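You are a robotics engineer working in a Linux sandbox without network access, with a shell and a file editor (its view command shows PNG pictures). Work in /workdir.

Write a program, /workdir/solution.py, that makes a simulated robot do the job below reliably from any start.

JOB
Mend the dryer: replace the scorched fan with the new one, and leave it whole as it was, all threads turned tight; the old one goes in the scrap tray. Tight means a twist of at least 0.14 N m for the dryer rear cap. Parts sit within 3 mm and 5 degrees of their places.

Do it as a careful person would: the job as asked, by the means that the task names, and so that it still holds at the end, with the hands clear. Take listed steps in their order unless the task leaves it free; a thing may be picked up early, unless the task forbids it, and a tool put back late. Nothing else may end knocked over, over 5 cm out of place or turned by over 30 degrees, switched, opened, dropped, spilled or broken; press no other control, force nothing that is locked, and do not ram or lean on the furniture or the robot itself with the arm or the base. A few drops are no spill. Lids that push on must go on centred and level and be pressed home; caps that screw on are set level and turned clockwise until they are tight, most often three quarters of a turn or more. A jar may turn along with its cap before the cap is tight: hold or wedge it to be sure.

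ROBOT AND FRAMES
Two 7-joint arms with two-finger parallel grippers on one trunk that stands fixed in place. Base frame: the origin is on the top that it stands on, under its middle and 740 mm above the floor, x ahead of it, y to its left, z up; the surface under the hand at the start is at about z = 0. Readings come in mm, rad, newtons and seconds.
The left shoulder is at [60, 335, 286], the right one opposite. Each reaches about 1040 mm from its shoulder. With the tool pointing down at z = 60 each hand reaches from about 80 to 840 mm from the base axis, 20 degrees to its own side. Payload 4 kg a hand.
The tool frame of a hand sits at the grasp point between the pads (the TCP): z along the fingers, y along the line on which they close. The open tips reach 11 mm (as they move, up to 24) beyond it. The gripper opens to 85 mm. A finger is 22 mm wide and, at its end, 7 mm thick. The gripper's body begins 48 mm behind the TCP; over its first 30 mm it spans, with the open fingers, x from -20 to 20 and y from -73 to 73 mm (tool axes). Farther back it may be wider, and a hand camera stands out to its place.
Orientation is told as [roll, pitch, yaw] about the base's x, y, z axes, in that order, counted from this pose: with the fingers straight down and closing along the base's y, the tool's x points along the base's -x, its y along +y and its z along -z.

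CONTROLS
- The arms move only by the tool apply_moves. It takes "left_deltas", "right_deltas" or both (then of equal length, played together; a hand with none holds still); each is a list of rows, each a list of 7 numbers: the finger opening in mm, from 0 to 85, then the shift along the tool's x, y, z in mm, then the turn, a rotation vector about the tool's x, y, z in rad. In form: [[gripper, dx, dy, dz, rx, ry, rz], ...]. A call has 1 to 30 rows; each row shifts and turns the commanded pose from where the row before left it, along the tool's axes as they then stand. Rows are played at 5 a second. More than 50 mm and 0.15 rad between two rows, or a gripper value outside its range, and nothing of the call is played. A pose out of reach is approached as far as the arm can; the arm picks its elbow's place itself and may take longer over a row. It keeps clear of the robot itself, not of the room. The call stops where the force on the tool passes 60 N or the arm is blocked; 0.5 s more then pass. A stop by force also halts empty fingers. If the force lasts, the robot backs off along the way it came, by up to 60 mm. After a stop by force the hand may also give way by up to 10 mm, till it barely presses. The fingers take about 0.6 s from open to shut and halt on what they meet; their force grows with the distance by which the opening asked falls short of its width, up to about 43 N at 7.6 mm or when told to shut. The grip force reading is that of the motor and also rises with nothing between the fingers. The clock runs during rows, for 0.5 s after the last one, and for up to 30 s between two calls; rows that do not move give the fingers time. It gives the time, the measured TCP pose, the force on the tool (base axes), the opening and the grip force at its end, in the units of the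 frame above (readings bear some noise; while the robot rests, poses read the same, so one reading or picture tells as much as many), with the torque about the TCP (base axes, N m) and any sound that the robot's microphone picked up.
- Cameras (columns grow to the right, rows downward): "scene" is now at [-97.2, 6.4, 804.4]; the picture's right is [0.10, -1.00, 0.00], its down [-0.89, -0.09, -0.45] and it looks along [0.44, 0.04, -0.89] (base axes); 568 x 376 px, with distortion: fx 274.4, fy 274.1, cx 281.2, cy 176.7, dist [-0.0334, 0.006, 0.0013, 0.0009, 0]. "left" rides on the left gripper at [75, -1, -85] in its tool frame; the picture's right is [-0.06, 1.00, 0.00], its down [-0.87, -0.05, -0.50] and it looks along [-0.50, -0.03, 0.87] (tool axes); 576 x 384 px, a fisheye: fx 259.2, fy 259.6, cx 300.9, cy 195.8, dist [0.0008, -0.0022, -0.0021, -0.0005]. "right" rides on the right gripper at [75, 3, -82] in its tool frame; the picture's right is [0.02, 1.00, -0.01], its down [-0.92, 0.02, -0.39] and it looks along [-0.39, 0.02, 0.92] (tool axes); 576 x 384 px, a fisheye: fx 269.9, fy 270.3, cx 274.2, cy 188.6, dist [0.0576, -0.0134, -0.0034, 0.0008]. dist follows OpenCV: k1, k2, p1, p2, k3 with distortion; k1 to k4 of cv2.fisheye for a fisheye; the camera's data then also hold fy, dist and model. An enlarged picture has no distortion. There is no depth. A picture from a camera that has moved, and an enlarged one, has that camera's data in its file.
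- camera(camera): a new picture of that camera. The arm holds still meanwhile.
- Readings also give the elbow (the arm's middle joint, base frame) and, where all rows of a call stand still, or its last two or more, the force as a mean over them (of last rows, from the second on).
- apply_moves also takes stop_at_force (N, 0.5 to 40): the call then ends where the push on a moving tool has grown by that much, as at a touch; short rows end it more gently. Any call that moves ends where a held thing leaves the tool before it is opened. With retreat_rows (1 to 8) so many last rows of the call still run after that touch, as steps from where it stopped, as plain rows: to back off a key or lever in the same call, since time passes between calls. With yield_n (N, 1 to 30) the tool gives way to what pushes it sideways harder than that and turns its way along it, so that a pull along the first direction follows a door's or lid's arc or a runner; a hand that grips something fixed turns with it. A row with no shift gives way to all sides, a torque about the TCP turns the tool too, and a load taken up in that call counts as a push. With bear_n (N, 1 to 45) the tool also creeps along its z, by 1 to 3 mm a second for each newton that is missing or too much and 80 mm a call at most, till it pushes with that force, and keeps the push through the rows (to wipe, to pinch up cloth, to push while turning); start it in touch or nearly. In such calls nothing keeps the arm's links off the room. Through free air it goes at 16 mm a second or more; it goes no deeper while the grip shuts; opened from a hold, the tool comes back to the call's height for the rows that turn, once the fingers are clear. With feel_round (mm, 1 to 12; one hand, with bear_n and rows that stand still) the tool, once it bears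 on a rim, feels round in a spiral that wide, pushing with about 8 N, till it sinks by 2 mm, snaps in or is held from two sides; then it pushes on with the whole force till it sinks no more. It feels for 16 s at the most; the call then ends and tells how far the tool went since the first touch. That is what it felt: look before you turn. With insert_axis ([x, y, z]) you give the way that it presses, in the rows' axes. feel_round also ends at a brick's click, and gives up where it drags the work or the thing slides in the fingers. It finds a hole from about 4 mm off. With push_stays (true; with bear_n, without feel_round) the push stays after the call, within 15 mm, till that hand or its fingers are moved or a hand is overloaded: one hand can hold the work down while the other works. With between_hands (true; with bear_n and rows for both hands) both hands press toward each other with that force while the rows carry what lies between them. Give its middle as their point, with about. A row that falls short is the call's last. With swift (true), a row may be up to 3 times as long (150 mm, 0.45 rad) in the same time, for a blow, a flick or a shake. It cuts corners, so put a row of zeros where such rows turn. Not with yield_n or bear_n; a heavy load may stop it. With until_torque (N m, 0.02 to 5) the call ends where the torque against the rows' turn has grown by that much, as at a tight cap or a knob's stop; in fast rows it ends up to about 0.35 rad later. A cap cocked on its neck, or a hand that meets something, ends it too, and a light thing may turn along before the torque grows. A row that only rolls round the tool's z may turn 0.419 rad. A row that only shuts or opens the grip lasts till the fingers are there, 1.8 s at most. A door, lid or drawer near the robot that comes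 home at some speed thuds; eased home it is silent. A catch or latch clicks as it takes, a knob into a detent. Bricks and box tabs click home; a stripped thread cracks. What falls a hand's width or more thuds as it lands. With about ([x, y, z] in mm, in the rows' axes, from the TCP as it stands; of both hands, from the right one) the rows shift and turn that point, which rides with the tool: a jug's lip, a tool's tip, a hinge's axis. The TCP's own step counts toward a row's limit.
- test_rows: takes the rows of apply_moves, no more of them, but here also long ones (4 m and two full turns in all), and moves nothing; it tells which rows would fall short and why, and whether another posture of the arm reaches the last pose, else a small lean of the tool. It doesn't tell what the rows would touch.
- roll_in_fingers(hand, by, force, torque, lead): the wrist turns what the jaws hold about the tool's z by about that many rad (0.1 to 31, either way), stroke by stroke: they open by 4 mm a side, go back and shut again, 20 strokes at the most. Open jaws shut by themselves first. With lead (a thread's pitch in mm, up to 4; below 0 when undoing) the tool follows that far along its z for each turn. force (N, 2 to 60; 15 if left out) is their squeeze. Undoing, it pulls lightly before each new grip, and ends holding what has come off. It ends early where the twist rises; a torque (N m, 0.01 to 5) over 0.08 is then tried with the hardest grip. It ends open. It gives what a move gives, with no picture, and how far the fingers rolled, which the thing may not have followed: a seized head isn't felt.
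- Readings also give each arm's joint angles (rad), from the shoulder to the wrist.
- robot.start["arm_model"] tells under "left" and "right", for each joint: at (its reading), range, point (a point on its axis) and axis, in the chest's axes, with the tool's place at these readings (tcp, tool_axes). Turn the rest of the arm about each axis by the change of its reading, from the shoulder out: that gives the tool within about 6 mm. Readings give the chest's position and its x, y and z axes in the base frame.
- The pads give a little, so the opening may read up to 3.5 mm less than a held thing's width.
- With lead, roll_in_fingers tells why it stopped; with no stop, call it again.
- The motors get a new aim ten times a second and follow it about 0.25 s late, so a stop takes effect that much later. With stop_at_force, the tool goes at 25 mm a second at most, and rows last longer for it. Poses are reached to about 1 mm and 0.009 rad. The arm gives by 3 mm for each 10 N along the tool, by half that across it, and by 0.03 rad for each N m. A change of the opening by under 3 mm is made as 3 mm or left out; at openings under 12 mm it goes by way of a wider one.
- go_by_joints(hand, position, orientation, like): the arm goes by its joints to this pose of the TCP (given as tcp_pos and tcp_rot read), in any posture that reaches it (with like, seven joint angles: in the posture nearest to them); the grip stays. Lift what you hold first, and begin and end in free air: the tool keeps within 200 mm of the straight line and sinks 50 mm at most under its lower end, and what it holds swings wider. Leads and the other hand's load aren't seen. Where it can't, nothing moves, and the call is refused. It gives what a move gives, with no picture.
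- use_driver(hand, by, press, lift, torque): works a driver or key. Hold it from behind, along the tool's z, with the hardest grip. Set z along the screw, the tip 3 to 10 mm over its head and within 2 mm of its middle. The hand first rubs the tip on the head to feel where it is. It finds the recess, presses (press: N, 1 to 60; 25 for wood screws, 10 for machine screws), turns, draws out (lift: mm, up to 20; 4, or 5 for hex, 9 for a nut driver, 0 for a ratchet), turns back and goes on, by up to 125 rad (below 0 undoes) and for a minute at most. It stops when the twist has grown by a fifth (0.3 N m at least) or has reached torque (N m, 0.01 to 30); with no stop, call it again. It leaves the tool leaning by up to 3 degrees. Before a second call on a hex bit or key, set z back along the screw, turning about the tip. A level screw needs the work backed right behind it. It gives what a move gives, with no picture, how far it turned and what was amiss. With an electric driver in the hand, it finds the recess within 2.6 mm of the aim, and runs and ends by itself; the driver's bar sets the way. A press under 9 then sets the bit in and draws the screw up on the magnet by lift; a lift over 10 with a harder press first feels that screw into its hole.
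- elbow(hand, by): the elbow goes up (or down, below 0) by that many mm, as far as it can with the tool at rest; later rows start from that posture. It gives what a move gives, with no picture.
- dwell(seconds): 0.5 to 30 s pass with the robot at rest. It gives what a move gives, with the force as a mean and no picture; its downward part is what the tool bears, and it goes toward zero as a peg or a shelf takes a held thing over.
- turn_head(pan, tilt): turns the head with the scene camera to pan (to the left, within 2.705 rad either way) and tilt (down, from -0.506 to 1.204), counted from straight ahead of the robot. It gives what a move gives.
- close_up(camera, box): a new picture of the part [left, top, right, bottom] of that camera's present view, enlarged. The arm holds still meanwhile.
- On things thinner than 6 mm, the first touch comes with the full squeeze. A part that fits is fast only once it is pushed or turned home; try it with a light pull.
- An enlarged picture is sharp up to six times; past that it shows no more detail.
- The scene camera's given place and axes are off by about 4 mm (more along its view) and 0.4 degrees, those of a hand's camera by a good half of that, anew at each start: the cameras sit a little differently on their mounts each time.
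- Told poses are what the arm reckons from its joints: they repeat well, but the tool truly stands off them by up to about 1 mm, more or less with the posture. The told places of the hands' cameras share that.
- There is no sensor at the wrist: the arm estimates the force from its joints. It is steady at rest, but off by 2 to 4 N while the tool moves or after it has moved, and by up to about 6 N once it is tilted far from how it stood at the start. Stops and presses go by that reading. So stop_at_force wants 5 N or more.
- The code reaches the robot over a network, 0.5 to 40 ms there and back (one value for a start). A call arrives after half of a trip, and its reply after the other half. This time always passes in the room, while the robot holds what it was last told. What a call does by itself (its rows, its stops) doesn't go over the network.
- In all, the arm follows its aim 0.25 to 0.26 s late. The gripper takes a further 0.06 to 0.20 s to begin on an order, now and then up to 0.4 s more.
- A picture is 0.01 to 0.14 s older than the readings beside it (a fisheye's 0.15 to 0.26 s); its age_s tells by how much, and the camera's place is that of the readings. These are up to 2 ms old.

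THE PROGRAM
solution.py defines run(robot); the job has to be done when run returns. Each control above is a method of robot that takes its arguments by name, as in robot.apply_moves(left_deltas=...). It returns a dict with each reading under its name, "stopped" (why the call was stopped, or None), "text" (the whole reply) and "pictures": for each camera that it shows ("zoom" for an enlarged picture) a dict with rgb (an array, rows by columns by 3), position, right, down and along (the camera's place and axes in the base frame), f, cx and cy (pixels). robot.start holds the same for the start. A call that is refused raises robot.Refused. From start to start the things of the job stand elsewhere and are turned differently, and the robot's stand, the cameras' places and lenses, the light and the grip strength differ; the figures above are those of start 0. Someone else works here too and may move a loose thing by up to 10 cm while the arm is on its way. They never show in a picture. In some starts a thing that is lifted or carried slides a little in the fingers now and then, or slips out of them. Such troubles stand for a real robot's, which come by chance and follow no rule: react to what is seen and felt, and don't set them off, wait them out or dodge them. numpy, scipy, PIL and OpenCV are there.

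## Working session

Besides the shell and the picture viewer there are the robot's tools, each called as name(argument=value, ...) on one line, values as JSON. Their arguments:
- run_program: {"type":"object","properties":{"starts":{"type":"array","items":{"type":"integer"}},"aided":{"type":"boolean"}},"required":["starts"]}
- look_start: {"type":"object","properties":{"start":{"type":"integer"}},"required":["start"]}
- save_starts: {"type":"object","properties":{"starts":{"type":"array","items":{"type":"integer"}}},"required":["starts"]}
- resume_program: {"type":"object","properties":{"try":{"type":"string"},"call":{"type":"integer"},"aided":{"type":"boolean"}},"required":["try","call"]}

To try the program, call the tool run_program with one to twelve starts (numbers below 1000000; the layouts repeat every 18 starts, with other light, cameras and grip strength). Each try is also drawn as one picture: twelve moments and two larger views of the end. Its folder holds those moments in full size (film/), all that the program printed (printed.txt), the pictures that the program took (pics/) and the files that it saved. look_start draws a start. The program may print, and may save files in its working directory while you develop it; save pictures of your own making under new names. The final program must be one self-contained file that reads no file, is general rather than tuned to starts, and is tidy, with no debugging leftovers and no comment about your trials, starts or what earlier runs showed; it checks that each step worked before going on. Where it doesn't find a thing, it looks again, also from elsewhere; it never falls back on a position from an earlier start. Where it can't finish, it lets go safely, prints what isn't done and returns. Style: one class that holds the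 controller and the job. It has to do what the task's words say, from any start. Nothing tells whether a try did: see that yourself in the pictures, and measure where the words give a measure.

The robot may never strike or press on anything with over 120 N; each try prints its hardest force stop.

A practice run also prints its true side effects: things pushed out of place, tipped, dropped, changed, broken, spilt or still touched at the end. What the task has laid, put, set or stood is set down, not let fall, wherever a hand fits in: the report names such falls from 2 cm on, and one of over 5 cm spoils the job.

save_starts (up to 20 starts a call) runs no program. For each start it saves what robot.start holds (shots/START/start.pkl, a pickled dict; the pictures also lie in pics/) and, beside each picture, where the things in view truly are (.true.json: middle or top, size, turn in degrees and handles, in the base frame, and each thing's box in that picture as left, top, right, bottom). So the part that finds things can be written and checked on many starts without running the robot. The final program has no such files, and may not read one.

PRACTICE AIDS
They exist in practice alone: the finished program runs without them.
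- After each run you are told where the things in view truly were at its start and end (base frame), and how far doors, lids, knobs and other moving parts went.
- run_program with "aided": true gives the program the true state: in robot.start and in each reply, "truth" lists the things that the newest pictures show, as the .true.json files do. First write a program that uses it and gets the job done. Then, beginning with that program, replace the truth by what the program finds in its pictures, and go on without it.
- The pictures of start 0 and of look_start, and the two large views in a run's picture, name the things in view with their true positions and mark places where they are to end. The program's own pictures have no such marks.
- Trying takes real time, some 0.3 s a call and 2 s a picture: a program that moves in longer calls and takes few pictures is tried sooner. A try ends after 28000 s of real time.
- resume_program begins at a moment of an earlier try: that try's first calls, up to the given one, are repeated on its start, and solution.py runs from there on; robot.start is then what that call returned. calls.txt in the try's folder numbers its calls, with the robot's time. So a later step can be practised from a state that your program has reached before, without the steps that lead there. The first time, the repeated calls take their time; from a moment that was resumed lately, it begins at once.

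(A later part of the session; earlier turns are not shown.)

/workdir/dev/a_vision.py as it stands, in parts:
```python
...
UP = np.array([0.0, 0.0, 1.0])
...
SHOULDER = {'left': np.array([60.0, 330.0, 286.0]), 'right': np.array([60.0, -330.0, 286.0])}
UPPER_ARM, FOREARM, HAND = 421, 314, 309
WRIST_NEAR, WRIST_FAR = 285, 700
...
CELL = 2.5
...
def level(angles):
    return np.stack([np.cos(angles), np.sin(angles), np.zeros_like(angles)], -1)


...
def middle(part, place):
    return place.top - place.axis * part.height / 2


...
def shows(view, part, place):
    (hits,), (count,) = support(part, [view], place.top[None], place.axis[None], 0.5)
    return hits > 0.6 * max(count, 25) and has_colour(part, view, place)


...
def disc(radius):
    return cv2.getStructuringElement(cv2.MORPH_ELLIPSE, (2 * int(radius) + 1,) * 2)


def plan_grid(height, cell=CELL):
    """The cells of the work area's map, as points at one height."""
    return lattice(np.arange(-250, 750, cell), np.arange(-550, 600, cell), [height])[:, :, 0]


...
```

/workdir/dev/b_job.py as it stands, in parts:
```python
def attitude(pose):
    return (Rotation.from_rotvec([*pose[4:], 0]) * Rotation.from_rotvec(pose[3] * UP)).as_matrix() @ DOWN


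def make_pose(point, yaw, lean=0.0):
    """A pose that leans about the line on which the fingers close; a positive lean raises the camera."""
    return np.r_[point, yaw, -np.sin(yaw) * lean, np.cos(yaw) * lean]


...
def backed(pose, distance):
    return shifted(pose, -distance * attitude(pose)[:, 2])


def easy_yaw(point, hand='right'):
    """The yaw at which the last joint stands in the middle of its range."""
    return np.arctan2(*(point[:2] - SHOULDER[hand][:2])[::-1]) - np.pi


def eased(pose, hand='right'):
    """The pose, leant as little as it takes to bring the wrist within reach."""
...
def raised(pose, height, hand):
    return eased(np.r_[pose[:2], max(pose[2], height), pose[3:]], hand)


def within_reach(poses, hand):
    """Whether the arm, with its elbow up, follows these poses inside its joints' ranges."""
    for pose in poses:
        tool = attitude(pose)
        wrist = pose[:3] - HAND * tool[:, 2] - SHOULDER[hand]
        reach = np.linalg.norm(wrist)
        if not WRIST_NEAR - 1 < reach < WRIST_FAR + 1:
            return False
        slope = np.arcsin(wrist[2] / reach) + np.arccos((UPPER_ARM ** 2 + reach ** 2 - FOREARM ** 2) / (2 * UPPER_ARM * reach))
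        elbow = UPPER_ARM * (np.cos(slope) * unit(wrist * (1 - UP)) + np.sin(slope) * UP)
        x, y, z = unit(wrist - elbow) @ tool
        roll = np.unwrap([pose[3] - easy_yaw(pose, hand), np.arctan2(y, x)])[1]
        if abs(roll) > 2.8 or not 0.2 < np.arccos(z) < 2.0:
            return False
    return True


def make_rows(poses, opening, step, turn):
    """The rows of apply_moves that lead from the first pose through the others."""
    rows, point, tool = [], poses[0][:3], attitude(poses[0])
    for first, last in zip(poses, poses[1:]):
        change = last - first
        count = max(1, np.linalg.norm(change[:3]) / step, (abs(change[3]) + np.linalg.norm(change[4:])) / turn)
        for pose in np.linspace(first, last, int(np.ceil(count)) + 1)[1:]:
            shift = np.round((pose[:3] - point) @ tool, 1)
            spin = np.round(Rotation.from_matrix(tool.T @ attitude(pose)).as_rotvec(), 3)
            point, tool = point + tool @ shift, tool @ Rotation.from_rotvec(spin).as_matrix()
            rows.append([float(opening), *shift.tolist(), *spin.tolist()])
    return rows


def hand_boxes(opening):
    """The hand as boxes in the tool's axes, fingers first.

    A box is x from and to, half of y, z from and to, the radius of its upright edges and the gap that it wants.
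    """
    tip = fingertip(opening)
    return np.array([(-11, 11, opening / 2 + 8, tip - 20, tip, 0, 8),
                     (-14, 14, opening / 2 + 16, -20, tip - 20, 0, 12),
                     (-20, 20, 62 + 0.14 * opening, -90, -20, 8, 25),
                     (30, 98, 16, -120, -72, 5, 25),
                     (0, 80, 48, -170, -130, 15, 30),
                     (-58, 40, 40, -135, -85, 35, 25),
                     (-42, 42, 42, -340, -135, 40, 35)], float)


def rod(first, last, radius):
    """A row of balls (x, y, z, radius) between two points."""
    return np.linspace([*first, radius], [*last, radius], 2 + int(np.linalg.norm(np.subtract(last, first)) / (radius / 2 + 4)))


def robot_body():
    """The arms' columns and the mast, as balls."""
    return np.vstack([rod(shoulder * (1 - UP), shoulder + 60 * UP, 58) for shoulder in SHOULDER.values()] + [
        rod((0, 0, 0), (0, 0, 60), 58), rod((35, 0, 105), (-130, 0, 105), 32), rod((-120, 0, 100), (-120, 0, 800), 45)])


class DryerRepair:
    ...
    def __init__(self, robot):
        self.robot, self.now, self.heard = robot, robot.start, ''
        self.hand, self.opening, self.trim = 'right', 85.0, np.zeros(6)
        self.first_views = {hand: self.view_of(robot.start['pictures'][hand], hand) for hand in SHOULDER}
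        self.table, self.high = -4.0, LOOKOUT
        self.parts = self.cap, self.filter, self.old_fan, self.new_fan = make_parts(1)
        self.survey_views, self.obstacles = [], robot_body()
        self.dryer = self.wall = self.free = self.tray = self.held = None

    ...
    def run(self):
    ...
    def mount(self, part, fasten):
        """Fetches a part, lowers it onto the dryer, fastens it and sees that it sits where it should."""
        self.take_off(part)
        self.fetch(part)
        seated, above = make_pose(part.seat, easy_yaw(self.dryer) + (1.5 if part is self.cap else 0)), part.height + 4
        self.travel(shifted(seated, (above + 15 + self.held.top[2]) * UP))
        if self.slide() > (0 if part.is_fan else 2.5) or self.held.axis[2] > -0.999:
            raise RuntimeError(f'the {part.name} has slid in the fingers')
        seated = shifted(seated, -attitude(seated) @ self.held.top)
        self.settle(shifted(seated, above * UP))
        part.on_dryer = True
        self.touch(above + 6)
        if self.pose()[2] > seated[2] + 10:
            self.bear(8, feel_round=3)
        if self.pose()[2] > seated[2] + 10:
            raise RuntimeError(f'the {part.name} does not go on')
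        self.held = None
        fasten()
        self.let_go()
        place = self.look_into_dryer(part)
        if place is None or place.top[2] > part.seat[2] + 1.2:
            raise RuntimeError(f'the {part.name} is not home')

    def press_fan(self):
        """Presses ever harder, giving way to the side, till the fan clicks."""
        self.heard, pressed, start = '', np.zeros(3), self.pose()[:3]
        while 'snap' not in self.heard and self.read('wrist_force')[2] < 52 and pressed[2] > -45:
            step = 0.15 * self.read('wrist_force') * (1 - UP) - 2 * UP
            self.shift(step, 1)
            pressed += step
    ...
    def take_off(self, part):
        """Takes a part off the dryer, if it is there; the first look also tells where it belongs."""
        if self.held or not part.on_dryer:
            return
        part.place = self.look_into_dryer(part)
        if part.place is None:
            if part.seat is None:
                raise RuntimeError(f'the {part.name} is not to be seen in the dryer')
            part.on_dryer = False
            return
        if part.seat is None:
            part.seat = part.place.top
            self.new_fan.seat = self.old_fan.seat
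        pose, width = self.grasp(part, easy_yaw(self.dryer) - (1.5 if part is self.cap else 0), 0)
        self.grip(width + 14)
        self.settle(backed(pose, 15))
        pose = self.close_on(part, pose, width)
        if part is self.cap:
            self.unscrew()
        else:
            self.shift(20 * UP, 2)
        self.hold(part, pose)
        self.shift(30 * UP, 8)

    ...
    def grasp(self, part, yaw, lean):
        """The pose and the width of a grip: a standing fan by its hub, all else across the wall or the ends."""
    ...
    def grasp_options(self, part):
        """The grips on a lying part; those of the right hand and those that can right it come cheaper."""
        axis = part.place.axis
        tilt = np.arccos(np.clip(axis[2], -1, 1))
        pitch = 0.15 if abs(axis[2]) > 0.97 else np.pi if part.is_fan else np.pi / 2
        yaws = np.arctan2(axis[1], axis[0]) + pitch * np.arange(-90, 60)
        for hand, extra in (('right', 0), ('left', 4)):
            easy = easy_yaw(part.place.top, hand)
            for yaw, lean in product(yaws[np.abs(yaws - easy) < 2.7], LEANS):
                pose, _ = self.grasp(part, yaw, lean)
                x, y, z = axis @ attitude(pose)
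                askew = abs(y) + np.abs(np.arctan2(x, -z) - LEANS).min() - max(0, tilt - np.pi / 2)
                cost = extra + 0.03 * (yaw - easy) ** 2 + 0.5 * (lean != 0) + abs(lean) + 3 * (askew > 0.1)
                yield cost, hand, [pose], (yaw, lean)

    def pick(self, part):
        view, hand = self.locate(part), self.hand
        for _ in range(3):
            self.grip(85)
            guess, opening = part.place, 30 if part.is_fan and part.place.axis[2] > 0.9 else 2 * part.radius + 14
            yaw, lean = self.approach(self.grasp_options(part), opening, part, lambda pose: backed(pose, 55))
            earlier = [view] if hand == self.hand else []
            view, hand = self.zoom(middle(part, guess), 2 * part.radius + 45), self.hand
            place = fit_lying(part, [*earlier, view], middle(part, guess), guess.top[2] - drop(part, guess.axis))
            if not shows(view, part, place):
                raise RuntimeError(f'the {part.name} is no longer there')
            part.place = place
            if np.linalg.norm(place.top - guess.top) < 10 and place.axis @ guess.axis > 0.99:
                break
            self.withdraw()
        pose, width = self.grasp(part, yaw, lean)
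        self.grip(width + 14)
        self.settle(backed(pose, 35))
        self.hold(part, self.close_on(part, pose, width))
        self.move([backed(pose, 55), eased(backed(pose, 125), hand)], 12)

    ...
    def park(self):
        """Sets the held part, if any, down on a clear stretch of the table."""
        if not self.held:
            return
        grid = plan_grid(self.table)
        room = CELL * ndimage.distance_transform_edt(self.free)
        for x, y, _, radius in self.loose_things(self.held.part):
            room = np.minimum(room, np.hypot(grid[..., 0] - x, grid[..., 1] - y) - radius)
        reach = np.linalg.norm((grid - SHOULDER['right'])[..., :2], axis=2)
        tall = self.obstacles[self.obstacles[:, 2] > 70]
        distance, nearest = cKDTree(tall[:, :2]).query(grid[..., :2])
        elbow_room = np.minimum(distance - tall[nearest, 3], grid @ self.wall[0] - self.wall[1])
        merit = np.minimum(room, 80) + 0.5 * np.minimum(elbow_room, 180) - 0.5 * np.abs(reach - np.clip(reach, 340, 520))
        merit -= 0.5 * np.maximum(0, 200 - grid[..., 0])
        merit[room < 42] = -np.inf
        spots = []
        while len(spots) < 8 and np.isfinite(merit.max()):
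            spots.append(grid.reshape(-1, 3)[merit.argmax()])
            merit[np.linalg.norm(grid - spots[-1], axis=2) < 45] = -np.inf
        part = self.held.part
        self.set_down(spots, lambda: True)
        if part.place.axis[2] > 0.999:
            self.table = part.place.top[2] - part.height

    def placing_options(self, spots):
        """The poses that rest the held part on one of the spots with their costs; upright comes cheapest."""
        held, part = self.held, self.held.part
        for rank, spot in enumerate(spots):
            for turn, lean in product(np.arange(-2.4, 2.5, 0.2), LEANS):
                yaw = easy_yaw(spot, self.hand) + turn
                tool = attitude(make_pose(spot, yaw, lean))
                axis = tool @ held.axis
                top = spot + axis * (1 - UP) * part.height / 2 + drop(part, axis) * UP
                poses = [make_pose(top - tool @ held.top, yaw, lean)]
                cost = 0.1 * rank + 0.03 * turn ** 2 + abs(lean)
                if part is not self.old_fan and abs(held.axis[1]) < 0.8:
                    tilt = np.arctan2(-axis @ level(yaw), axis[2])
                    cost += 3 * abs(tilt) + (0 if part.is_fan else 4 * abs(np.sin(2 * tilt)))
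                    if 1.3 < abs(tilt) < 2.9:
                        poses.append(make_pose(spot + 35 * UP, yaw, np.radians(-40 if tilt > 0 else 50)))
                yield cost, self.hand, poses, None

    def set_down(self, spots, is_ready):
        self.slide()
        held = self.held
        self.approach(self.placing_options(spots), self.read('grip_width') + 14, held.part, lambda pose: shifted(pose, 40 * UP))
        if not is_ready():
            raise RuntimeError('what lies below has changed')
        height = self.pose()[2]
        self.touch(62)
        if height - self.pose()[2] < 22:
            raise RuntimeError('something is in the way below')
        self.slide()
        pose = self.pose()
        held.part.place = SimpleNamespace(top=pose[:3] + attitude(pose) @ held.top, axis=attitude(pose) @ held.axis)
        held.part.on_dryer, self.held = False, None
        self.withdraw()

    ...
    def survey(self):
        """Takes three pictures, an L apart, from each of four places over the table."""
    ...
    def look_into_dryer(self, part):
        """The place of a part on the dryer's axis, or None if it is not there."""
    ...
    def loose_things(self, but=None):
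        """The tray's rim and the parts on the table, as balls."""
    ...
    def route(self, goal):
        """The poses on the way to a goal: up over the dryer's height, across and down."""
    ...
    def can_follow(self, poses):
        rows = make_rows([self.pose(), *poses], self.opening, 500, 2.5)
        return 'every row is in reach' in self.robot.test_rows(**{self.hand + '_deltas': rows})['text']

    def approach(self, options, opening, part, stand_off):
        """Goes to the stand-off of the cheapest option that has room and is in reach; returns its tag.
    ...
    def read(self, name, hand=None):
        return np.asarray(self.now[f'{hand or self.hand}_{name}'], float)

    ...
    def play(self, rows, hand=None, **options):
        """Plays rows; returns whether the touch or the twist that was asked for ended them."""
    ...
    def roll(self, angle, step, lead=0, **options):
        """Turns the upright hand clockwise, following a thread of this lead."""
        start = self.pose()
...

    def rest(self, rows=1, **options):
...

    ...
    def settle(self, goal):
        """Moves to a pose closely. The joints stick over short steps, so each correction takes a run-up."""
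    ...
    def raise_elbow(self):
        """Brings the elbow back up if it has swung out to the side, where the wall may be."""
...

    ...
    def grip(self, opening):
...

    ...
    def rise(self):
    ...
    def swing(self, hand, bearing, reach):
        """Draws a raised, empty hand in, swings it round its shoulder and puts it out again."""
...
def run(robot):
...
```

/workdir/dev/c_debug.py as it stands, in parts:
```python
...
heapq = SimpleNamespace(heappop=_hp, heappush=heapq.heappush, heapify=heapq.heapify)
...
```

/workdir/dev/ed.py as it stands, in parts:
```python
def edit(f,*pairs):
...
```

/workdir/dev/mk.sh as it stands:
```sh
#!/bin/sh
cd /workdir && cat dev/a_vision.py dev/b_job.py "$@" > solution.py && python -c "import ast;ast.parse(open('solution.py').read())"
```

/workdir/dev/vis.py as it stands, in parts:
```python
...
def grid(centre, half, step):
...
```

```bash
cd /workdir && sed -n 480,770p dev/b_job.py; cat dev/c_debug.py dev/p17.py; cat dev/ed.py dev/lg.sh
```

```text
        self.wall = find_wall(cloud)
        self.obstacles = np.vstack([robot_body(), np.insert(thin_out(cloud, 14), 3, 5, axis=1),
                                    rod(self.dryer * (1 - UP), self.dryer - 30 * UP, 38)])
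        self.free = sum(sample(view, bare(view), plan_grid(self.table)) for view in views) >= 3
        self.tray = find_tray(views, self.table)
        if self.tray is None:
            self.locate_tray()

    def lookouts(self, near):
        """Views from above: first over the given point, then from ever farther round it."""
        if not self.held:
            self.change_to('right')
        spots = lattice([60, 200, 340, 480], np.arange(-400, 330, 180), [LOOKOUT]).reshape(-1, 3)
        for spot in [np.r_[near[:2], self.high], *sorted(spots, key=lambda spot: np.linalg.norm(spot - near))]:
            for turn in (0, 1.2, -1.2):
                pose = eased(make_pose(spot, easy_yaw(spot, self.hand) + turn), self.hand)
                if self.room([pose], 85) > 0.8 and self.can_follow(self.route(pose)):
                    self.travel(pose)
                    if not self.held:
                        self.grip(85)
                    yield self.look()
                    break

    def locate(self, part):
        """Finds a loose part, however it lies, and returns the view that shows it.

        A place that is new has to be seen from two sides, unless the whole search yields no better.
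        """
        grid, allowed = plan_grid(0), cv2.dilate(np.uint8(self.free), disc(55 / CELL))
        for x, y, _, radius in np.vstack([self.obstacles[self.obstacles[:, 2] < 10], self.loose_things(part)]):
            allowed[np.hypot(grid[..., 0] - x, grid[..., 1] - y) < radius] = 0
        known, sightings = [part.place] if part.place else [], []
        for view in self.lookouts(part.place.top if part.place else self.dryer):
            spots = [middle(part, place) for place in known if sample(view, view.clear, place.top[None, None]).all()]
            fresh = []
            for spot in spots + likely_spots(part, view, self.table, allowed):
                close = self.zoom(spot, 2 * part.radius + 70)
                place = fit_lying(part, [close], spot, self.table)
                if shows(close, part, place):
                    if any(np.linalg.norm(place.top - other.top) < 15 and place.axis @ other.axis > 0.9 for other in known):
                        part.place = place
                        return close
                    fresh.append(place)
                    sightings.append((place, close))
            known += fresh
        if not sightings:
            raise RuntimeError(f'the {part.name} is nowhere to be seen')
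        part.place, close = max(sightings, key=lambda sighting: sighting[0].share)
        return close

    def locate_tray(self):
        for view in self.lookouts(self.tray.middle if self.tray else self.dryer):
            if tray := find_tray([view], self.table):
                self.tray = tray
                return
        raise RuntimeError('the tray is nowhere to be seen')

    def tray_is_below(self):
        view, steps = self.look(), np.linspace(-0.85, 0.85, 20)
        floor = self.tray.middle + 15 * UP + lattice(steps, steps, [0])[:, :, 0, :2] * self.tray.half @ self.tray.ways
        seen = sample(view, view.clear, floor) > 0
        return is_red(sample(view, view.rgb, floor))[seen].sum() >= 0.9 * seen.sum()

    def look_into_dryer(self, part):
        """The place of a part on the dryer's axis, or None if it is not there."""
        self.change_to('right')
        for turn in (0, 0.8):
            self.travel(make_pose(self.dryer + 40 * UP, easy_yaw(self.dryer) + turn))
            self.grip(85)
            depth = 0 if part is self.cap else 12 if part.is_fan else 6
            view = self.zoom(self.dryer - (depth + 5) * UP, 2 * part.radius + 35)
            seeds = self.dryer + np.outer(np.arange(-5, 12) - depth, UP)
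            place = fit(part, [view], seeds, UP, 0.7 * UP, slack=0.7)
            if shows(view, part, place):
                return place
        return None

    # Planning

    def loose_things(self, but=None):
        """The tray's rim and the parts on the table, as balls."""
        balls = [[*middle(part, part.place), part.radius + 3] for part in self.parts
                 if part.place and not part.on_dryer and part is not but]
        if self.tray:
            corners = self.tray.middle + 23 * UP + np.array([(1, 1), (1, -1), (-1, -1), (-1, 1)]) * self.tray.half @ self.tray.ways
            balls += [ball for i in range(4) for ball in rod(corners[i - 1], corners[i], 2)]
        return np.reshape(balls, (-1, 4))

    def room(self, poses, opening, but=None):
        """The least share, up to 1, of the wanted gaps that the hand keeps in these poses."""
        balls, boxes = np.vstack([self.obstacles, self.loose_things(but)]), hand_boxes(opening)
        centres = np.c_[boxes[:, :2].mean(1), np.zeros(len(boxes)), boxes[:, 3:5].mean(1)]
        halves, share = boxes[:, [1, 2, 4]] - centres, 1.0
        for pose in poses:
            tool = attitude(pose)
            local = (balls[:, :3] - pose[:3]) @ tool
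            near = (np.hypot(local[:, 0], local[:, 1]) - balls[:, 3] < 130) & (local[:, 2] - balls[:, 3] < 35)
            outside = np.maximum(np.abs(local[near, None] - centres) - halves + np.outer(boxes[:, 5], 1 - UP), 0)
            beside = np.maximum(np.hypot(outside[..., 0], outside[..., 1]) - boxes[:, 5], 0)
            gaps = (np.hypot(beside, outside[..., 2]) - balls[near, 3:]).min(0, initial=np.inf)
            for first, (normal, offset) in ((0, self.wall), (2, (UP, self.table - 15))):
                to_plane = (pose[:3] + centres @ tool.T) @ normal - offset - halves @ np.abs(normal @ tool)
                gaps[first:] = np.minimum(gaps, to_plane)[first:]
            share = min(share, (gaps / boxes[:, 6]).min())
        return share

    def route(self, goal):
        """The poses on the way to a goal: up over the dryer's height, across and down."""
        start = self.pose()
        if np.abs(goal - start)[:2].max() < 6 and (np.abs(goal - start)[3:].max() < 0.1 or min(start[2], goal[2]) > self.high - 45):
            return [goal]
        count = 2 + int(max(np.linalg.norm((goal - start)[:2]) / 90, np.abs(goal - start)[3:].max() / 0.45))
        ways = [[raised(pose, height, self.hand) for pose in np.linspace(start, goal, count)] for height in (self.high, LOOKOUT)]
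        return max(ways, key=lambda way: self.room([shifted(pose, -20 * UP) for pose in way], 85)) + [goal]

    def can_follow(self, poses):
        rows = make_rows([self.pose(), *poses], self.opening, 500, 2.5)
        return 'every row is in reach' in self.robot.test_rows(**{self.hand + '_deltas': rows})['text']

    def approach(self, options, opening, part, stand_off):
        """Goes to the stand-off of the cheapest option that has room and is in reach; returns its tag.

        An option is (cost, hand, poses, tag): the first pose is the goal, further ones must be possible too.
        """
        queue = [(cost, number, None, *option) for number, (cost, *option) in enumerate(options)]
        heapq.heapify(queue)
        while queue:
            cost, number, room, hand, poses, tag = heapq.heappop(queue)
            if room is None:
                way = list(poses)
                for pose in poses:
                    gate = eased(backed(stand_off(pose), 70), hand)
                    way += [stand_off(pose), eased(backed(pose, 100), hand), *np.linspace(gate, raised(gate, self.high, hand), 5)]
                if within_reach(way, hand) and (room := self.room(way, opening, part)) > 0.03:
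                    heapq.heappush(queue, (cost + 0.9 / room - 0.9, number, room, hand, poses, tag))
                continue
            self.change_to(hand)
            goal = stand_off(poses[0])
            *way, gate = self.route(eased(backed(goal, 70), hand))
            if self.can_follow([*way, gate, goal, poses[0]]):
                self.move(way)
                self.raise_elbow()
                if room < 1 and not self.held:
                    self.grip(opening)
                if self.move([gate, goal], **({'stop_at_force': 15} if room < 0.7 else {})):
                    raise RuntimeError('the hand met something on its way down')
                return tag
        raise RuntimeError(f'there is no room for the hand with the {part.name}')

    # Moving

    def read(self, name, hand=None):
        return np.asarray(self.now[f'{hand or self.hand}_{name}'], float)

    def pose(self, hand=None):
        """The measured pose, its yaw counted on through the last joint's range."""
        hand = hand or self.hand
        point, turn = self.read('tcp_pos', hand), Rotation.from_euler('xyz', self.read('tcp_rot', hand))
        upright = turn.apply(UP)
        lean = unit(np.cross(UP, upright)) * np.arccos(min(1, upright[2]))
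        yaw = (Rotation.from_rotvec(-lean) * turn).as_rotvec()[2]
        roll = self.read('joint angles', hand)[6] * (1 if hand == 'right' else -1)
        return np.r_[point, np.unwrap([easy_yaw(point, hand) + roll, yaw])[1], lean[:2]]

    def play(self, rows, hand=None, **options):
        """Plays rows; returns whether the touch or the twist that was asked for ended them."""
        for first in range(0, len(rows), 30):
            self.now = self.robot.apply_moves(**{f'{hand or self.hand}_deltas': rows[first:first + 30]}, **options)
            self.heard += str(self.now.get('heard', ''))
            stopped = self.now['stopped'] or ''
            if self.held and ('left the tool' in stopped or self.read('grip_width') < self.opening + 1):
                part, self.held = self.held.part, None
                part.place = SimpleNamespace(top=np.r_[self.pose()[:2], self.table], axis=UP)
                raise RuntimeError(f'the {part.name} slipped out of the fingers')
            if stopped and 'asked' not in stopped and 'feel_round' not in options:
                raise RuntimeError(stopped)
            if stopped:
                return True
        return False

    def move(self, poses, step=30, **options):
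        return self.play(make_rows([self.pose(), *poses], self.opening, step, 0.12), **options)

    def shift(self, shift, step):
        self.move([shifted(self.pose(), shift)], step)

    def roll(self, angle, step, lead=0, **options):
        """Turns the upright hand clockwise, following a thread of this lead."""
        start = self.pose()
        goal = start - [0, 0, lead * angle / (2 * np.pi), angle, 0, 0]
        return self.play(make_rows([start, goal], self.opening, 30, step), **options)

    def rest(self, rows=1, **options):
        self.play([[self.opening, 0, 0, 0, 0, 0, 0]] * rows, **options)

    def bear(self, force, **options):
        self.rest(12, bear_n=force, **options)

    def settle(self, goal):
        """Moves to a pose closely. The joints stick over short steps, so each correction takes a run-up."""
        self.move([goal], 15)
        for _ in range(6):
            error = goal - self.pose()
            if (np.abs(error) < [0.45, 0.45, 0.8, 0.02, 0.007, 0.007]).all():
                return
            self.move([backed(goal - 0.4 * error, 3), goal - 0.4 * error])
        if np.abs(goal - self.pose())[:3].max() > 2:
            raise RuntimeError('the hand does not get to its place')

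    def travel(self, goal):
        self.move(self.route(goal))
        self.raise_elbow()

    def raise_elbow(self):
        """Brings the elbow back up if it has swung out to the side, where the wall may be."""
        shoulder = SHOULDER[self.hand]
        out = unit((backed(self.pose(), HAND)[:3] - shoulder) * (1 - UP))
        if abs(np.cross(out, self.read('elbow') - shoulder)[2]) > 90:
            self.now = self.robot.elbow(hand=self.hand, by=100)

    def touch(self, depth, step=2):
        """Lowers the hand till it is stopped twice at the same height."""
        goal = shifted(self.pose(), -depth * UP)
        for _ in range(6):
            height = self.pose()[2]
            if not self.move([shifted(self.pose(), (goal[2] - height) * UP)], step, stop_at_force=6):
                break
            if height - self.pose()[2] < 1:
                return
        raise RuntimeError('the hand found nothing to rest on')

    def grip(self, opening):
        opening = float(np.clip(opening, 0, 85))
        if opening != self.opening:
            self.opening = opening
            self.rest(3)

    def clamp(self, part, width):
        self.grip(width - SQUEEZE)
        if abs(self.read('grip_width') - width) > 2.5:
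            raise RuntimeError(f'the fingers missed the {part.name}')

    def let_go(self):
        self.grip(self.read('grip_width') + 12)

    def withdraw(self):
        """Frees the fingers of whatever is not being carried, and backs away."""
        pose = self.pose()
        if not self.held:
            self.let_go()
        distance = min(self.high - pose[2], 100)
        if distance > 10:
            self.move([eased(shifted(pose, distance * UP) if self.held else backed(pose, distance), self.hand)], 12)

    def rise(self):
        self.withdraw()
        self.move([raised(self.pose(), LOOKOUT, self.hand)])

    def swing(self, hand, bearing, reach):
        """Draws a raised, empty hand in, swings it round its shoulder and puts it out again."""
        start, foot = self.pose(hand), SHOULDER[hand] * (1 - UP)
        first = easy_yaw(start, hand) + np.pi
        arc = [make_pose(foot + 260 * level(angle) + 430 * UP, yaw)
               for angle, yaw in np.linspace([first, start[3]], [bearing, bearing - np.pi], 6)]
        end = make_pose(foot + reach * level(bearing) + 430 * UP, bearing - np.pi)
        self.play(make_rows([start, *arc, end], 85, 40, 0.14), hand)

    def change_to(self, hand):
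        """Puts the working arm out of the way and makes the other one the working arm, unless it is that already."""
        if hand == self.hand:
            return
        self.rise()
        self.grip(85)
        if hand == 'left':
            self.swing('right', 0, 200)
            self.swing('left', -0.5, 260)
        else:
            self.swing('left', 2.1, 480)
        self.hand = hand


def run(robot):
    DryerRepair(robot).run()


# ---- development logging ----
import pickle, traceback, time as _time, sys as _sys
_log = open('log.txt', 'w', buffering=1)
_N = {'cap': 'dryer rear cap', 'filter': 'dryer filter', 'old fan': 'scorched fan', 'new fan': 'new fan'}
_S = SimpleNamespace(n=0, job=None, truth={}, depth=0)
def _r(a, n=1): return np.round(np.asarray(a, float), n).tolist()
def _w(*a): print(' ' * _S.depth, *a, file=_log)
def _who():
    return '/'.join(f.name for f in traceback.extract_stack()[-9:-2] if hasattr(DryerRepair, f.name) and f.name not in ('play', 'move', 'run', 'attempt'))[-40:]
def _err(part, place):
    t = _S.truth.get(_N[part.name])
    return '' if t is None or place is None else f"ERR {_r(middle(part, place) - t['centre'])} tilt {np.degrees(np.arccos(np.clip(place.axis[2],-1,1))):.0f}/{t.get('tilt')}"
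class _Robot:
    def __init__(s, robot): s.r = robot; s.start = robot.start; s.Refused = robot.Refused
    def __getattr__(s, name):
        def call(**k):
            r = getattr(s.r, name)(**k)
            if r.get('truth'): _S.truth = {t['name']: t for t in r['truth'] if 'centre' in t}
            if 'right_tcp_pos' in r:
                H = 'left' if 'left_deltas' in k or 'left' in k.values() else 'right'
                p = np.array(r[H + '_tcp_pos']); R = Rotation.from_euler('xyz', r[H + '_tcp_rot']).as_matrix() @ DOWN
                w = unit((p - HAND * R[:, 2] - SHOULDER[H]) * (1 - UP)); e = np.cross(w, r[H + '_elbow'] - SHOULDER[H])[2]
                h = ''; j = _S.job
                if j and j.held and _N[j.held.part.name] in _S.truth:
                    t = _S.truth[_N[j.held.part.name]]; h = f"held-err {_r(middle(j.held.part, j.held) - (t['centre'] - p) @ R)}"
                _w(f"{r['time']:.0f} {'L:' * (H == 'left')}{_who()}", r[H + '_tcp_pos'], 'F', r[H + '_wrist_force'], 'Tz', r[H + '_torque'][2], 'g', r[H + '_grip_width'], r[H + '_grasp_force'], 'q', _r(r[H + '_joint angles'][4:]), f'e{e:.0f}',
                   {a: b for a, b in k.items() if 'deltas' not in a} or '', 'STOP ' + r['stopped'][11:75] if r['stopped'] else '', 'HEARD ' + str(r['heard']) if r.get('heard') else '', 'SHORT' if any('reach' in x for x in r) else '', h)
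            elif name == 'test_rows' and 'every row' not in r['text']: _w('test fails', _who(), r['text'][:150].replace('\n', ' '))
            return r
        return call
_view_of = DryerRepair.view_of
def _view(self, picture, hand):
    v = _view_of(self, picture, hand); v.n = _S.n
    pickle.dump(dict(cam=picture, frame=(v.tcp, v.tool), width=self.now[hand + '_grip_width'], trim=self.trim * (hand == 'right'), truth=list(_S.truth.values()), size=getattr(self, 'cap', None) and self.cap.radius / 28.6), open(f'{_S.n:03d}.pkl', 'wb')); _S.n += 1
    return v
DryerRepair.view_of = _view
_shows = shows
def shows(view, part, place):
    ok = _shows(view, part, place); (h,), (c,) = support(part, [view], place.top[None], place.axis[None], 0.5)
    _w('SEE', view.n, part.name, ok, f'{h / max(c, 25):.2f} share {place.share:.2f} colour', has_colour(part, view, place), _r(place.top), _r(place.axis, 2), f'foot {place.top[2] - drop(part, place.axis):.1f}', _err(part, place)); return ok
def _wrap(name, after=None):
    f = getattr(DryerRepair, name)
    def g(self, *a, **k):
        _w('>', name, *[x.name if hasattr(x, 'name') else x for x in a if hasattr(x, 'name') or isinstance(x, str)]); _S.depth += 1; t = _time.process_time()
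        try:
            out = f(self, *a, **k)
            if after: _w('<', name, after(self, out), f'{_time.process_time() - t:.1f}s')
            return out
        except RuntimeError as e:
            if not hasattr(e, 'told'): e.told = 1; _w('TROUBLE', e)
            raise
        finally: _S.depth -= 1
    setattr(DryerRepair, name, g)
for _n in ('attempt', 'take_off', 'pick', 'park', 'locate', 'screw_on', 'unscrew'): _wrap(_n)
_wrap('measure_dryer', lambda s, o: (_r(s.dryer), _r(s.trim, 4), round(s.cap.radius / 28.6, 3), _S.truth.get('dryer rear cap')))
def _map(s, o):
    pickle.dump(dict(obstacles=s.obstacles, free=s.free, wall=s.wall, tray=s.tray, dryer=s.dryer), open('map.pkl', 'wb'))
    return round(np.degrees(np.arctan2(-s.wall[0][1], -s.wall[0][0]))), int(s.wall[1]), _r(s.tray.middle), len(s.obstacles), s.table
_wrap('map_room', _map)
_wrap('approach', lambda s, o: (s.hand, _r(s.pose(), 2), 'room', round(_S.room, 2)))
_wrap('slide', lambda s, o: (round(float(o), 1), _r(s.held.top), _r(s.held.axis, 3), 'fit', _r((_S.fit.top - s.pose()[:3]) @ attitude(s.pose())), _r(_S.fit.axis @ attitude(s.pose()), 3), round(_S.fit.share, 2), _S.n - 1))
_pop = heapq.heappop
def _hp(q):
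    o = _pop(q); _S.room = o[2]; return o
heapq = SimpleNamespace(heappop=_hp, heappush=heapq.heappush, heapify=heapq.heapify)
_fit = fit_held
def fit_held(*a, **k):
    _S.fit = _fit(*a, **k); return _S.fit
def run(robot):
    _S.job = DryerRepair(_Robot(robot)); t = _time.process_time()
    try: _S.job.run()
    except Exception: print(traceback.format_exc()[-1200:])
    _w('cpu', _time.process_time() - t)

# probe: let go in mid-carry
_play = DryerRepair.play
def _dropping(self, rows, hand=None, **options):
    if not hasattr(_S, 'drops'):
        _S.rng = np.random.default_rng(int(np.asarray(self.robot.start['pictures']['right']['rgb']).sum()) + SEED)
        _S.drops = list(_S.rng.choice(['cap', 'filter', 'old fan', 'new fan'], NDROP, replace=False, p=[.28, .28, .14, .3])); print('drops', *_S.drops)
    if self.held and self.held.part.name in _S.drops and len(rows) >= 8 and not options and _who().split('/')[-1] in ('approach', 'travel'):
        _S.drops.remove(self.held.part.name); n = min(int(_S.rng.integers(len(rows) // 2, len(rows) + 1)), 27)
        r = self.robot.apply_moves(**{self.hand + '_deltas': rows[:n - 1] + [[self.opening + 25, *row[1:]] for row in rows[n - 1:n + 1]]})
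        r = self.robot.apply_moves(**{self.hand + '_deltas': [[self.opening + 25, 0, 0, 0, 0, 0, 0]] * 2}); _w('DROPPED', self.held.part.name)
        rows = [[self.opening, 0, 0, 0, 0, 0, 0]] * 4
    return _play(self, rows, hand, **options)
DryerRepair.play = _dropping
SEED, NDROP = 0, 2
def edit(f,*pairs):
    f='/workdir/dev/'+f; s=open(f).read()
    for a,b in zip(pairs[::2],pairs[1::2]):
        if isinstance(a,tuple):
            i=s.index(a[0]); j=s.index(a[1],i+1); s=s[:i]+b+s[j:]
        else:
            assert s.count(a)==1,(s.count(a),a); s=s.replace(a,b)
    open(f,'w').write(s)
#!/bin/sh
# lg.sh run-dir pattern before after
grep -v "rest \[.*e-\?[0-9]* *\(held-err.*\)\?$" $1/log.txt | grep -B${3:-0} -A${4:-0} -E "$2" | sed -e 's/, /,/g' -e 's/np.float64//g' -e 's/(right hand): the//' -e 's/  */ /g' | cut -c1-${5:-170}
```

View /workdir/start0/pics/000_scene.png

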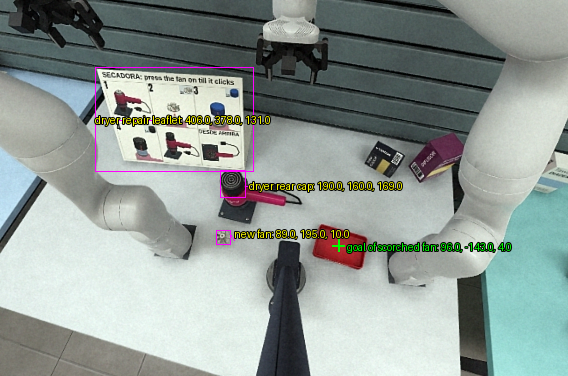

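```bash
cd /workdir && cp dev/a_vision.py dev/a_vision_v2.py && cp dev/b_job.py dev/b_job_v2.py && cat > /tmp/e.py <<'EOF'
from ed import edit
edit('b_job.py',
('def make_rows(', 'def hand_boxes'), '''def waypoints(poses, step, turn):
    """The way from the first pose through the others, in steps and turns no longer than these."""
    way = []
    for first, last in zip(poses, poses[1:]):
        change = last - first
        count = max(1, np.linalg.norm(change[:3]) / step, (abs(change[3]) + np.linalg.norm(change[4:])) / turn)
        way += list(np.linspace(first, last, int(np.ceil(count)) + 1)[1:])
    return way


def make_rows(start, way, opening):
    """The rows of apply_moves that lead from a pose along a way."""
    rows, point, tool = [], start[:3], attitude(start)
    for pose in way:
        shift = np.round((pose[:3] - point) @ tool, 1)
        spin = np.round(Rotation.from_matrix(tool.T @ attitude(pose)).as_rotvec(), 3)
        point, tool = point + tool @ shift, tool @ Rotation.from_rotvec(spin).as_matrix()
        rows.append([float(opening), *shift.tolist(), *spin.tolist()])
    return rows


''',
'''        if not WRIST_NEAR - 1 < reach < WRIST_FAR + 1:
            return False
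''', '''        to_mast = np.linalg.norm(np.linspace(0, wrist[:2], 20) + (SHOULDER[hand] - MAST)[:2], axis=1).min()
        if not WRIST_NEAR - 1 < reach < WRIST_FAR + 1 or to_mast < 110:
            return False
''',
'''"""Whether the arm, with its elbow up, follows these poses inside its joints' ranges."""''',
'''"""Whether the arm, with its elbow up, follows these poses inside its joints' ranges and clear of the mast."""''',
'''        rod((0, 0, 0), (0, 0, 60), 58), rod((35, 0, 105), (-130, 0, 105), 32), rod((-120, 0, 100), (-120, 0, 800), 45)])''',
'''        rod((0, 0, 0), (0, 0, 35), 58), rod((35, 0, 105), (-130, 0, 105), 32), rod(MAST, MAST + 700 * UP, 45)])''',
'''        self.hand, self.opening, self.trim = 'right', 85.0, np.zeros(6)''',
'''        self.hand, self.opening, self.trim = 'left', 85.0, np.zeros(6)''',
'''        self.swing('left', 2.1, 480)
        self.survey()''', '''        self.change_to('right')
        self.survey()''',
'''        part.place = self.look_into_dryer(part)
        if part.place is None:
            if part.seat is None:
                raise RuntimeError(f'the {part.name} is not to be seen in the dryer')
            part.on_dryer = False
            return
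        if part.seat is None:
            part.seat = part.place.top
''', '''        place = self.look_into_dryer(part)
        if place is None:
            if part.seat is None:
                raise RuntimeError(f'the {part.name} is not to be seen in the dryer')
            part.on_dryer = False
            return
        part.place = place
        if part.seat is None:
            part.seat = place.top
''',
'''                pose, _ = self.grasp(part, yaw, lean)
''', '''                pose, width = self.grasp(part, yaw, lean)
''',
'''                yield cost, hand, [pose], (yaw, lean)
''', '''                yield SimpleNamespace(cost=cost, hand=hand, poses=[pose], opening=width + 14, yaw=yaw, lean=lean)
''',
'''            guess, opening = part.place, 30 if part.is_fan and part.place.axis[2] > 0.9 else 2 * part.radius + 14
            yaw, lean = self.approach(self.grasp_options(part), opening, part, lambda pose: backed(pose, 55))
''', '''            guess = part.place
            chosen = self.approach(self.grasp_options(part), part, lambda pose: backed(pose, 55))
''',
'''        pose, width = self.grasp(part, yaw, lean)
        self.grip(width + 14)
        self.settle(backed(pose, 35))''', '''        pose, width = self.grasp(part, chosen.yaw, chosen.lean)
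        self.grip(width + 14)
        self.settle(backed(pose, 35))''',
'''        merit -= 0.5 * np.maximum(0, 200 - grid[..., 0])
''', '''        merit -= 0.5 * np.maximum(0, 200 - grid[..., 0]) + 0.1 * np.linalg.norm((grid - self.dryer)[..., :2], axis=2)
''',
'''        """The poses that rest the held part on one of the spots with their costs; upright comes cheapest."""
        held, part = self.held, self.held.part
''', '''        """The poses that rest the held part on one of the spots; those from which it tips upright come cheapest."""
        held, part, opening = self.held, self.held.part, self.read('grip_width') + 14
        tilts = [0, 0.45 * part.fallen, 0.6 * part.fallen, part.fallen, (part.fallen + np.pi) / 2, np.pi]
''',
'''                    cost += 3 * abs(tilt) + (0 if part.is_fan else 4 * abs(np.sin(2 * tilt)))
''', '''                    cost += np.interp(abs(tilt), tilts, [0, 5, 16, 10, 22, 20])
''',
'''                yield cost, self.hand, poses, None
''', '''                yield SimpleNamespace(cost=cost, hand=self.hand, poses=poses, opening=opening)
''',
'''self.approach(self.placing_options(spots), self.read('grip_width') + 14, held.part, lambda''',
'''self.approach(self.placing_options(spots), held.part, lambda''',
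'''        grid, allowed = plan_grid(0), cv2.dilate(np.uint8(self.free), disc(55 / CELL))
        for x, y, _, radius in np.vstack([self.obstacles[self.obstacles[:, 2] < 10], self.loose_things(part)]):
''', '''        grid, allowed = plan_grid(0), cv2.dilate(np.uint8(self.free), disc(55 / CELL))
        balls = np.vstack([self.obstacles, self.loose_things(part)])
        for x, y, _, radius in balls[balls[:, 2] < self.table + 35]:
''',
'''                if shows(close, part, place):
                    if any(''', '''                to_sight, _ = cKDTree(np.linspace(middle(part, place), close.origin, 100)).query(balls[:, :3])
                if shows(close, part, place) and (to_sight > balls[:, 3] + 4).all():
                    if any(''',
'''        rows = make_rows([self.pose(), *poses], self.opening, 500, 2.5)
''', '''        rows = make_rows(self.pose(), waypoints([self.pose(), *poses], 500, 2.5), self.opening)
''',
('    def approach(', '    # Moving'), '''    def approach(self, options, part, stand_off):
        """Goes to the stand-off of the cheapest option that has room and is in reach, and returns that option.

        An option's first pose is the goal; further ones must be possible too. Lack of room adds to its cost.
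        """
        queue = [(option.cost, number, None, option) for number, option in enumerate(options)]
        heapq.heapify(queue)
        while queue:
            cost, number, room, option = heapq.heappop(queue)
            hand = option.hand
            if room is None:
                way = list(option.poses)
                for pose in option.poses:
                    gate = eased(backed(stand_off(pose), 70), hand)
                    way += [stand_off(pose), eased(backed(pose, 100), hand)]
                    way += list(np.linspace(gate, raised(gate, self.high, hand), 5))
                if within_reach(way, hand) and (room := self.room(way, option.opening, part)) > 0.03:
                    heapq.heappush(queue, (cost + 0.9 / room - 0.9, number, room, option))
                continue
            self.change_to(hand)
            goal = stand_off(option.poses[0])
            *way, gate = self.route(eased(backed(goal, 70), hand))
            if self.can_follow([*way, gate, goal, option.poses[0]]):
                self.move(way)
                self.raise_elbow()
                if room < 1 and not self.held:
                    self.grip(option.opening)
                if self.move([gate, goal], **({'stop_at_force': 15} if room < 0.7 else {})):
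                    raise RuntimeError('the hand met something on its way down')
                return option
        raise RuntimeError(f'there is no room for the hand with the {part.name}')

''',
('    def play(', '    def shift('), '''    def play(self, rows, **options):
        """Plays rows; returns whether the touch or the twist that was asked for ended them."""
        self.now = self.robot.apply_moves(**{self.hand + '_deltas': rows}, **options)
        self.heard += str(self.now.get('heard', ''))
        stopped = self.now['stopped'] or ''
        if self.held and ('left the tool' in stopped or self.read('grip_width') < self.opening + 1):
            part, self.held = self.held.part, None
            part.place = SimpleNamespace(top=np.r_[self.pose()[:2], self.table], axis=UP)
            part.on_dryer = np.linalg.norm((part.place.top - self.dryer)[:2]) < 80
            raise RuntimeError(f'the {part.name} slipped out of the fingers')
        if stopped and 'asked' not in stopped and 'feel_round' not in options:
            raise RuntimeError(stopped)
        return bool(stopped)

    def move(self, poses, step=30, turn=0.12, **options):
        way = waypoints([self.pose(), *poses], step, turn)
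        for first in range(0, len(way), 30):
            stretch = way[first:first + 30]
            if self.play(make_rows(self.pose(), stretch, self.opening), **options):
                return True
            if np.linalg.norm(backed(self.pose(), 50)[:3] - backed(stretch[-1], 50)[:3]) > 19:
                raise RuntimeError('the arm fell short of where it was sent')
        return False

''',
('    def roll(', '    def rest('), '''    def roll(self, angle, turn, lead=0, **options):
        """Turns the upright hand clockwise, following a thread of this lead."""
        return self.move([self.pose() - [0, 0, lead * angle / (2 * np.pi), angle, 0, 0]], turn=turn, **options)

''',
('    def swing(', 'def run(robot)'), '''    def swing(self, bearing, reach):
        """Draws the raised, empty hand in, swings it round its shoulder and puts it out again."""
        start, foot = self.pose(), SHOULDER[self.hand] * (1 - UP)
        first = easy_yaw(start, self.hand) + np.pi
        arc = [make_pose(foot + 260 * level(angle) + 430 * UP, yaw)
               for angle, yaw in np.linspace([first, start[3]], [bearing, bearing - np.pi], 6)]
        self.move([*arc, make_pose(foot + reach * level(bearing) + 430 * UP, bearing - np.pi)], 40, 0.13)

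    def change_to(self, hand):
        """Puts the working arm out of the way and makes the other one the working arm, unless it is that already."""
        if hand == self.hand:
            return
        self.rise()
        self.grip(85)
        self.swing(*((0, 200) if hand == 'left' else (2.1, 480)))
        self.hand = hand
        if hand == 'left':
            self.swing(-0.5, 260)


''')
edit('a_vision.py', '''UPPER_ARM, FOREARM''', '''MAST = np.array([-120.0, 0.0, 100.0])
UPPER_ARM, FOREARM''')
EOF
PYTHONPATH=dev python /tmp/e.py && dev/mk.sh dev/c_debug.py dev/p17.py && cat dev/slides.py && python dev/slides.py 'runs/02[3567]_*' | tail -40
```

```text
import re,glob,sys,ast,numpy as np
for d in sorted(glob.glob(sys.argv[1])):
    part=None; last=None; n=0; out=[]
    for l in open(d+'/log.txt'):
        m=re.search(r'> (take_off|pick) (.*)',l)
        if m: part=m[2].strip()
        m=re.search(r'^ *(\d+) (\S+) .* g (\S+) (\S+) q.*held-err (\[.*\])',l)
        if m:
            e=np.array(ast.literal_eval(m[5]))
            if last is None: n+=1
            elif np.linalg.norm(e)>np.linalg.norm(last)+3.5: out.append(f"  hold {n} t{m[1]} {part} {m[2][-22:]} f{m[4]} {(e-last).round()}")
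            last=e
        elif re.search(r'^ *\d+ \S+ \[',l): last=None
    print(d,n,'holds'); 
    for o in out: print(o)
runs/023_start0 7 holds
runs/023_start1 9 holds
runs/025_start2 6 holds
runs/025_start3 6 holds
runs/025_start4 7 holds
runs/025_start5 6 holds
runs/025_start6 6 holds
runs/025_start7 7 holds
  hold 2 t201 filter park/set_down/approach f0.2 [ -56.   50. -229.]
runs/026_start10 7 holds
runs/026_start11 46 holds
runs/026_start12 3 holds
runs/026_start13 7 holds
runs/026_start14 7 holds
runs/026_start15 0 holds
runs/026_start16 42 holds
  hold 1 t155 cap de/take_off/lift/shift f24.1 [-3.  0.  4.]
  hold 5 t323 filter fetch/pick/lift/shift f10.1 [  0.   0. -17.]
  hold 12 t582 filter ch/park/set_down/touch f0.0 [-15.   5. -27.]
runs/026_start17 9 holds
  hold 5 t394 filter mount/travel f0.0 [  37. -156. -225.]
  hold 7 t487 filter ch/park/set_down/touch f20.5 [15. -0. -6.]
  hold 9 t555 filter mount/travel f0.1 [-215.   66. -212.]
runs/026_start8 6 holds
runs/026_start9 9 holds
  hold 9 t498 filter mount/travel f0.0 [-141.  158. -227.]
runs/027_start11 6 holds
runs/027_start12 7 holds
runs/027_start14 6 holds
runs/027_start15 7 holds
  hold 2 t188 filter park/set_down/approach f40.0 [0. 0. 6.]
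runs/027_start16 7 holds
  hold 2 t202 filter park/set_down/approach f38.9 [-0. -0.  5.]
  hold 6 t376 cap mount/fetch/pick f23.1 [ 0.  0. -6.]
runs/027_start17 6 holds
  hold 2 t224 filter park/set_down/approach f36.3 [ 0. -1.  4.]
runs/027_start9 2 holds
  hold 2 t204 filter y_aside/take_off/shift f38.4 [ 2.  0. 24.]
  hold 2 t208 filter park/set_down/approach f38.1 [ 1.  1. 32.]
  hold 2 t309 filter park/set_down/approach f0.1 [  91.  -69. -224.]
```

```bash
cd /workdir && cat > /tmp/e.py <<'EOF'
from ed import edit
edit('b_job.py',
'''        way = waypoints([self.pose(), *poses], step, turn)
''', '''        way = waypoints([self.pose(), *poses], min(step, 22) if self.held else step, turn)
''')
EOF
PYTHONPATH=dev python /tmp/e.py && dev/mk.sh dev/c_debug.py dev/p17.py && df -h /workdir | tail -1 && du -sh runs
```

```text
/dev/vda        252G   11G   71G  13% /
8.8G	runs
```

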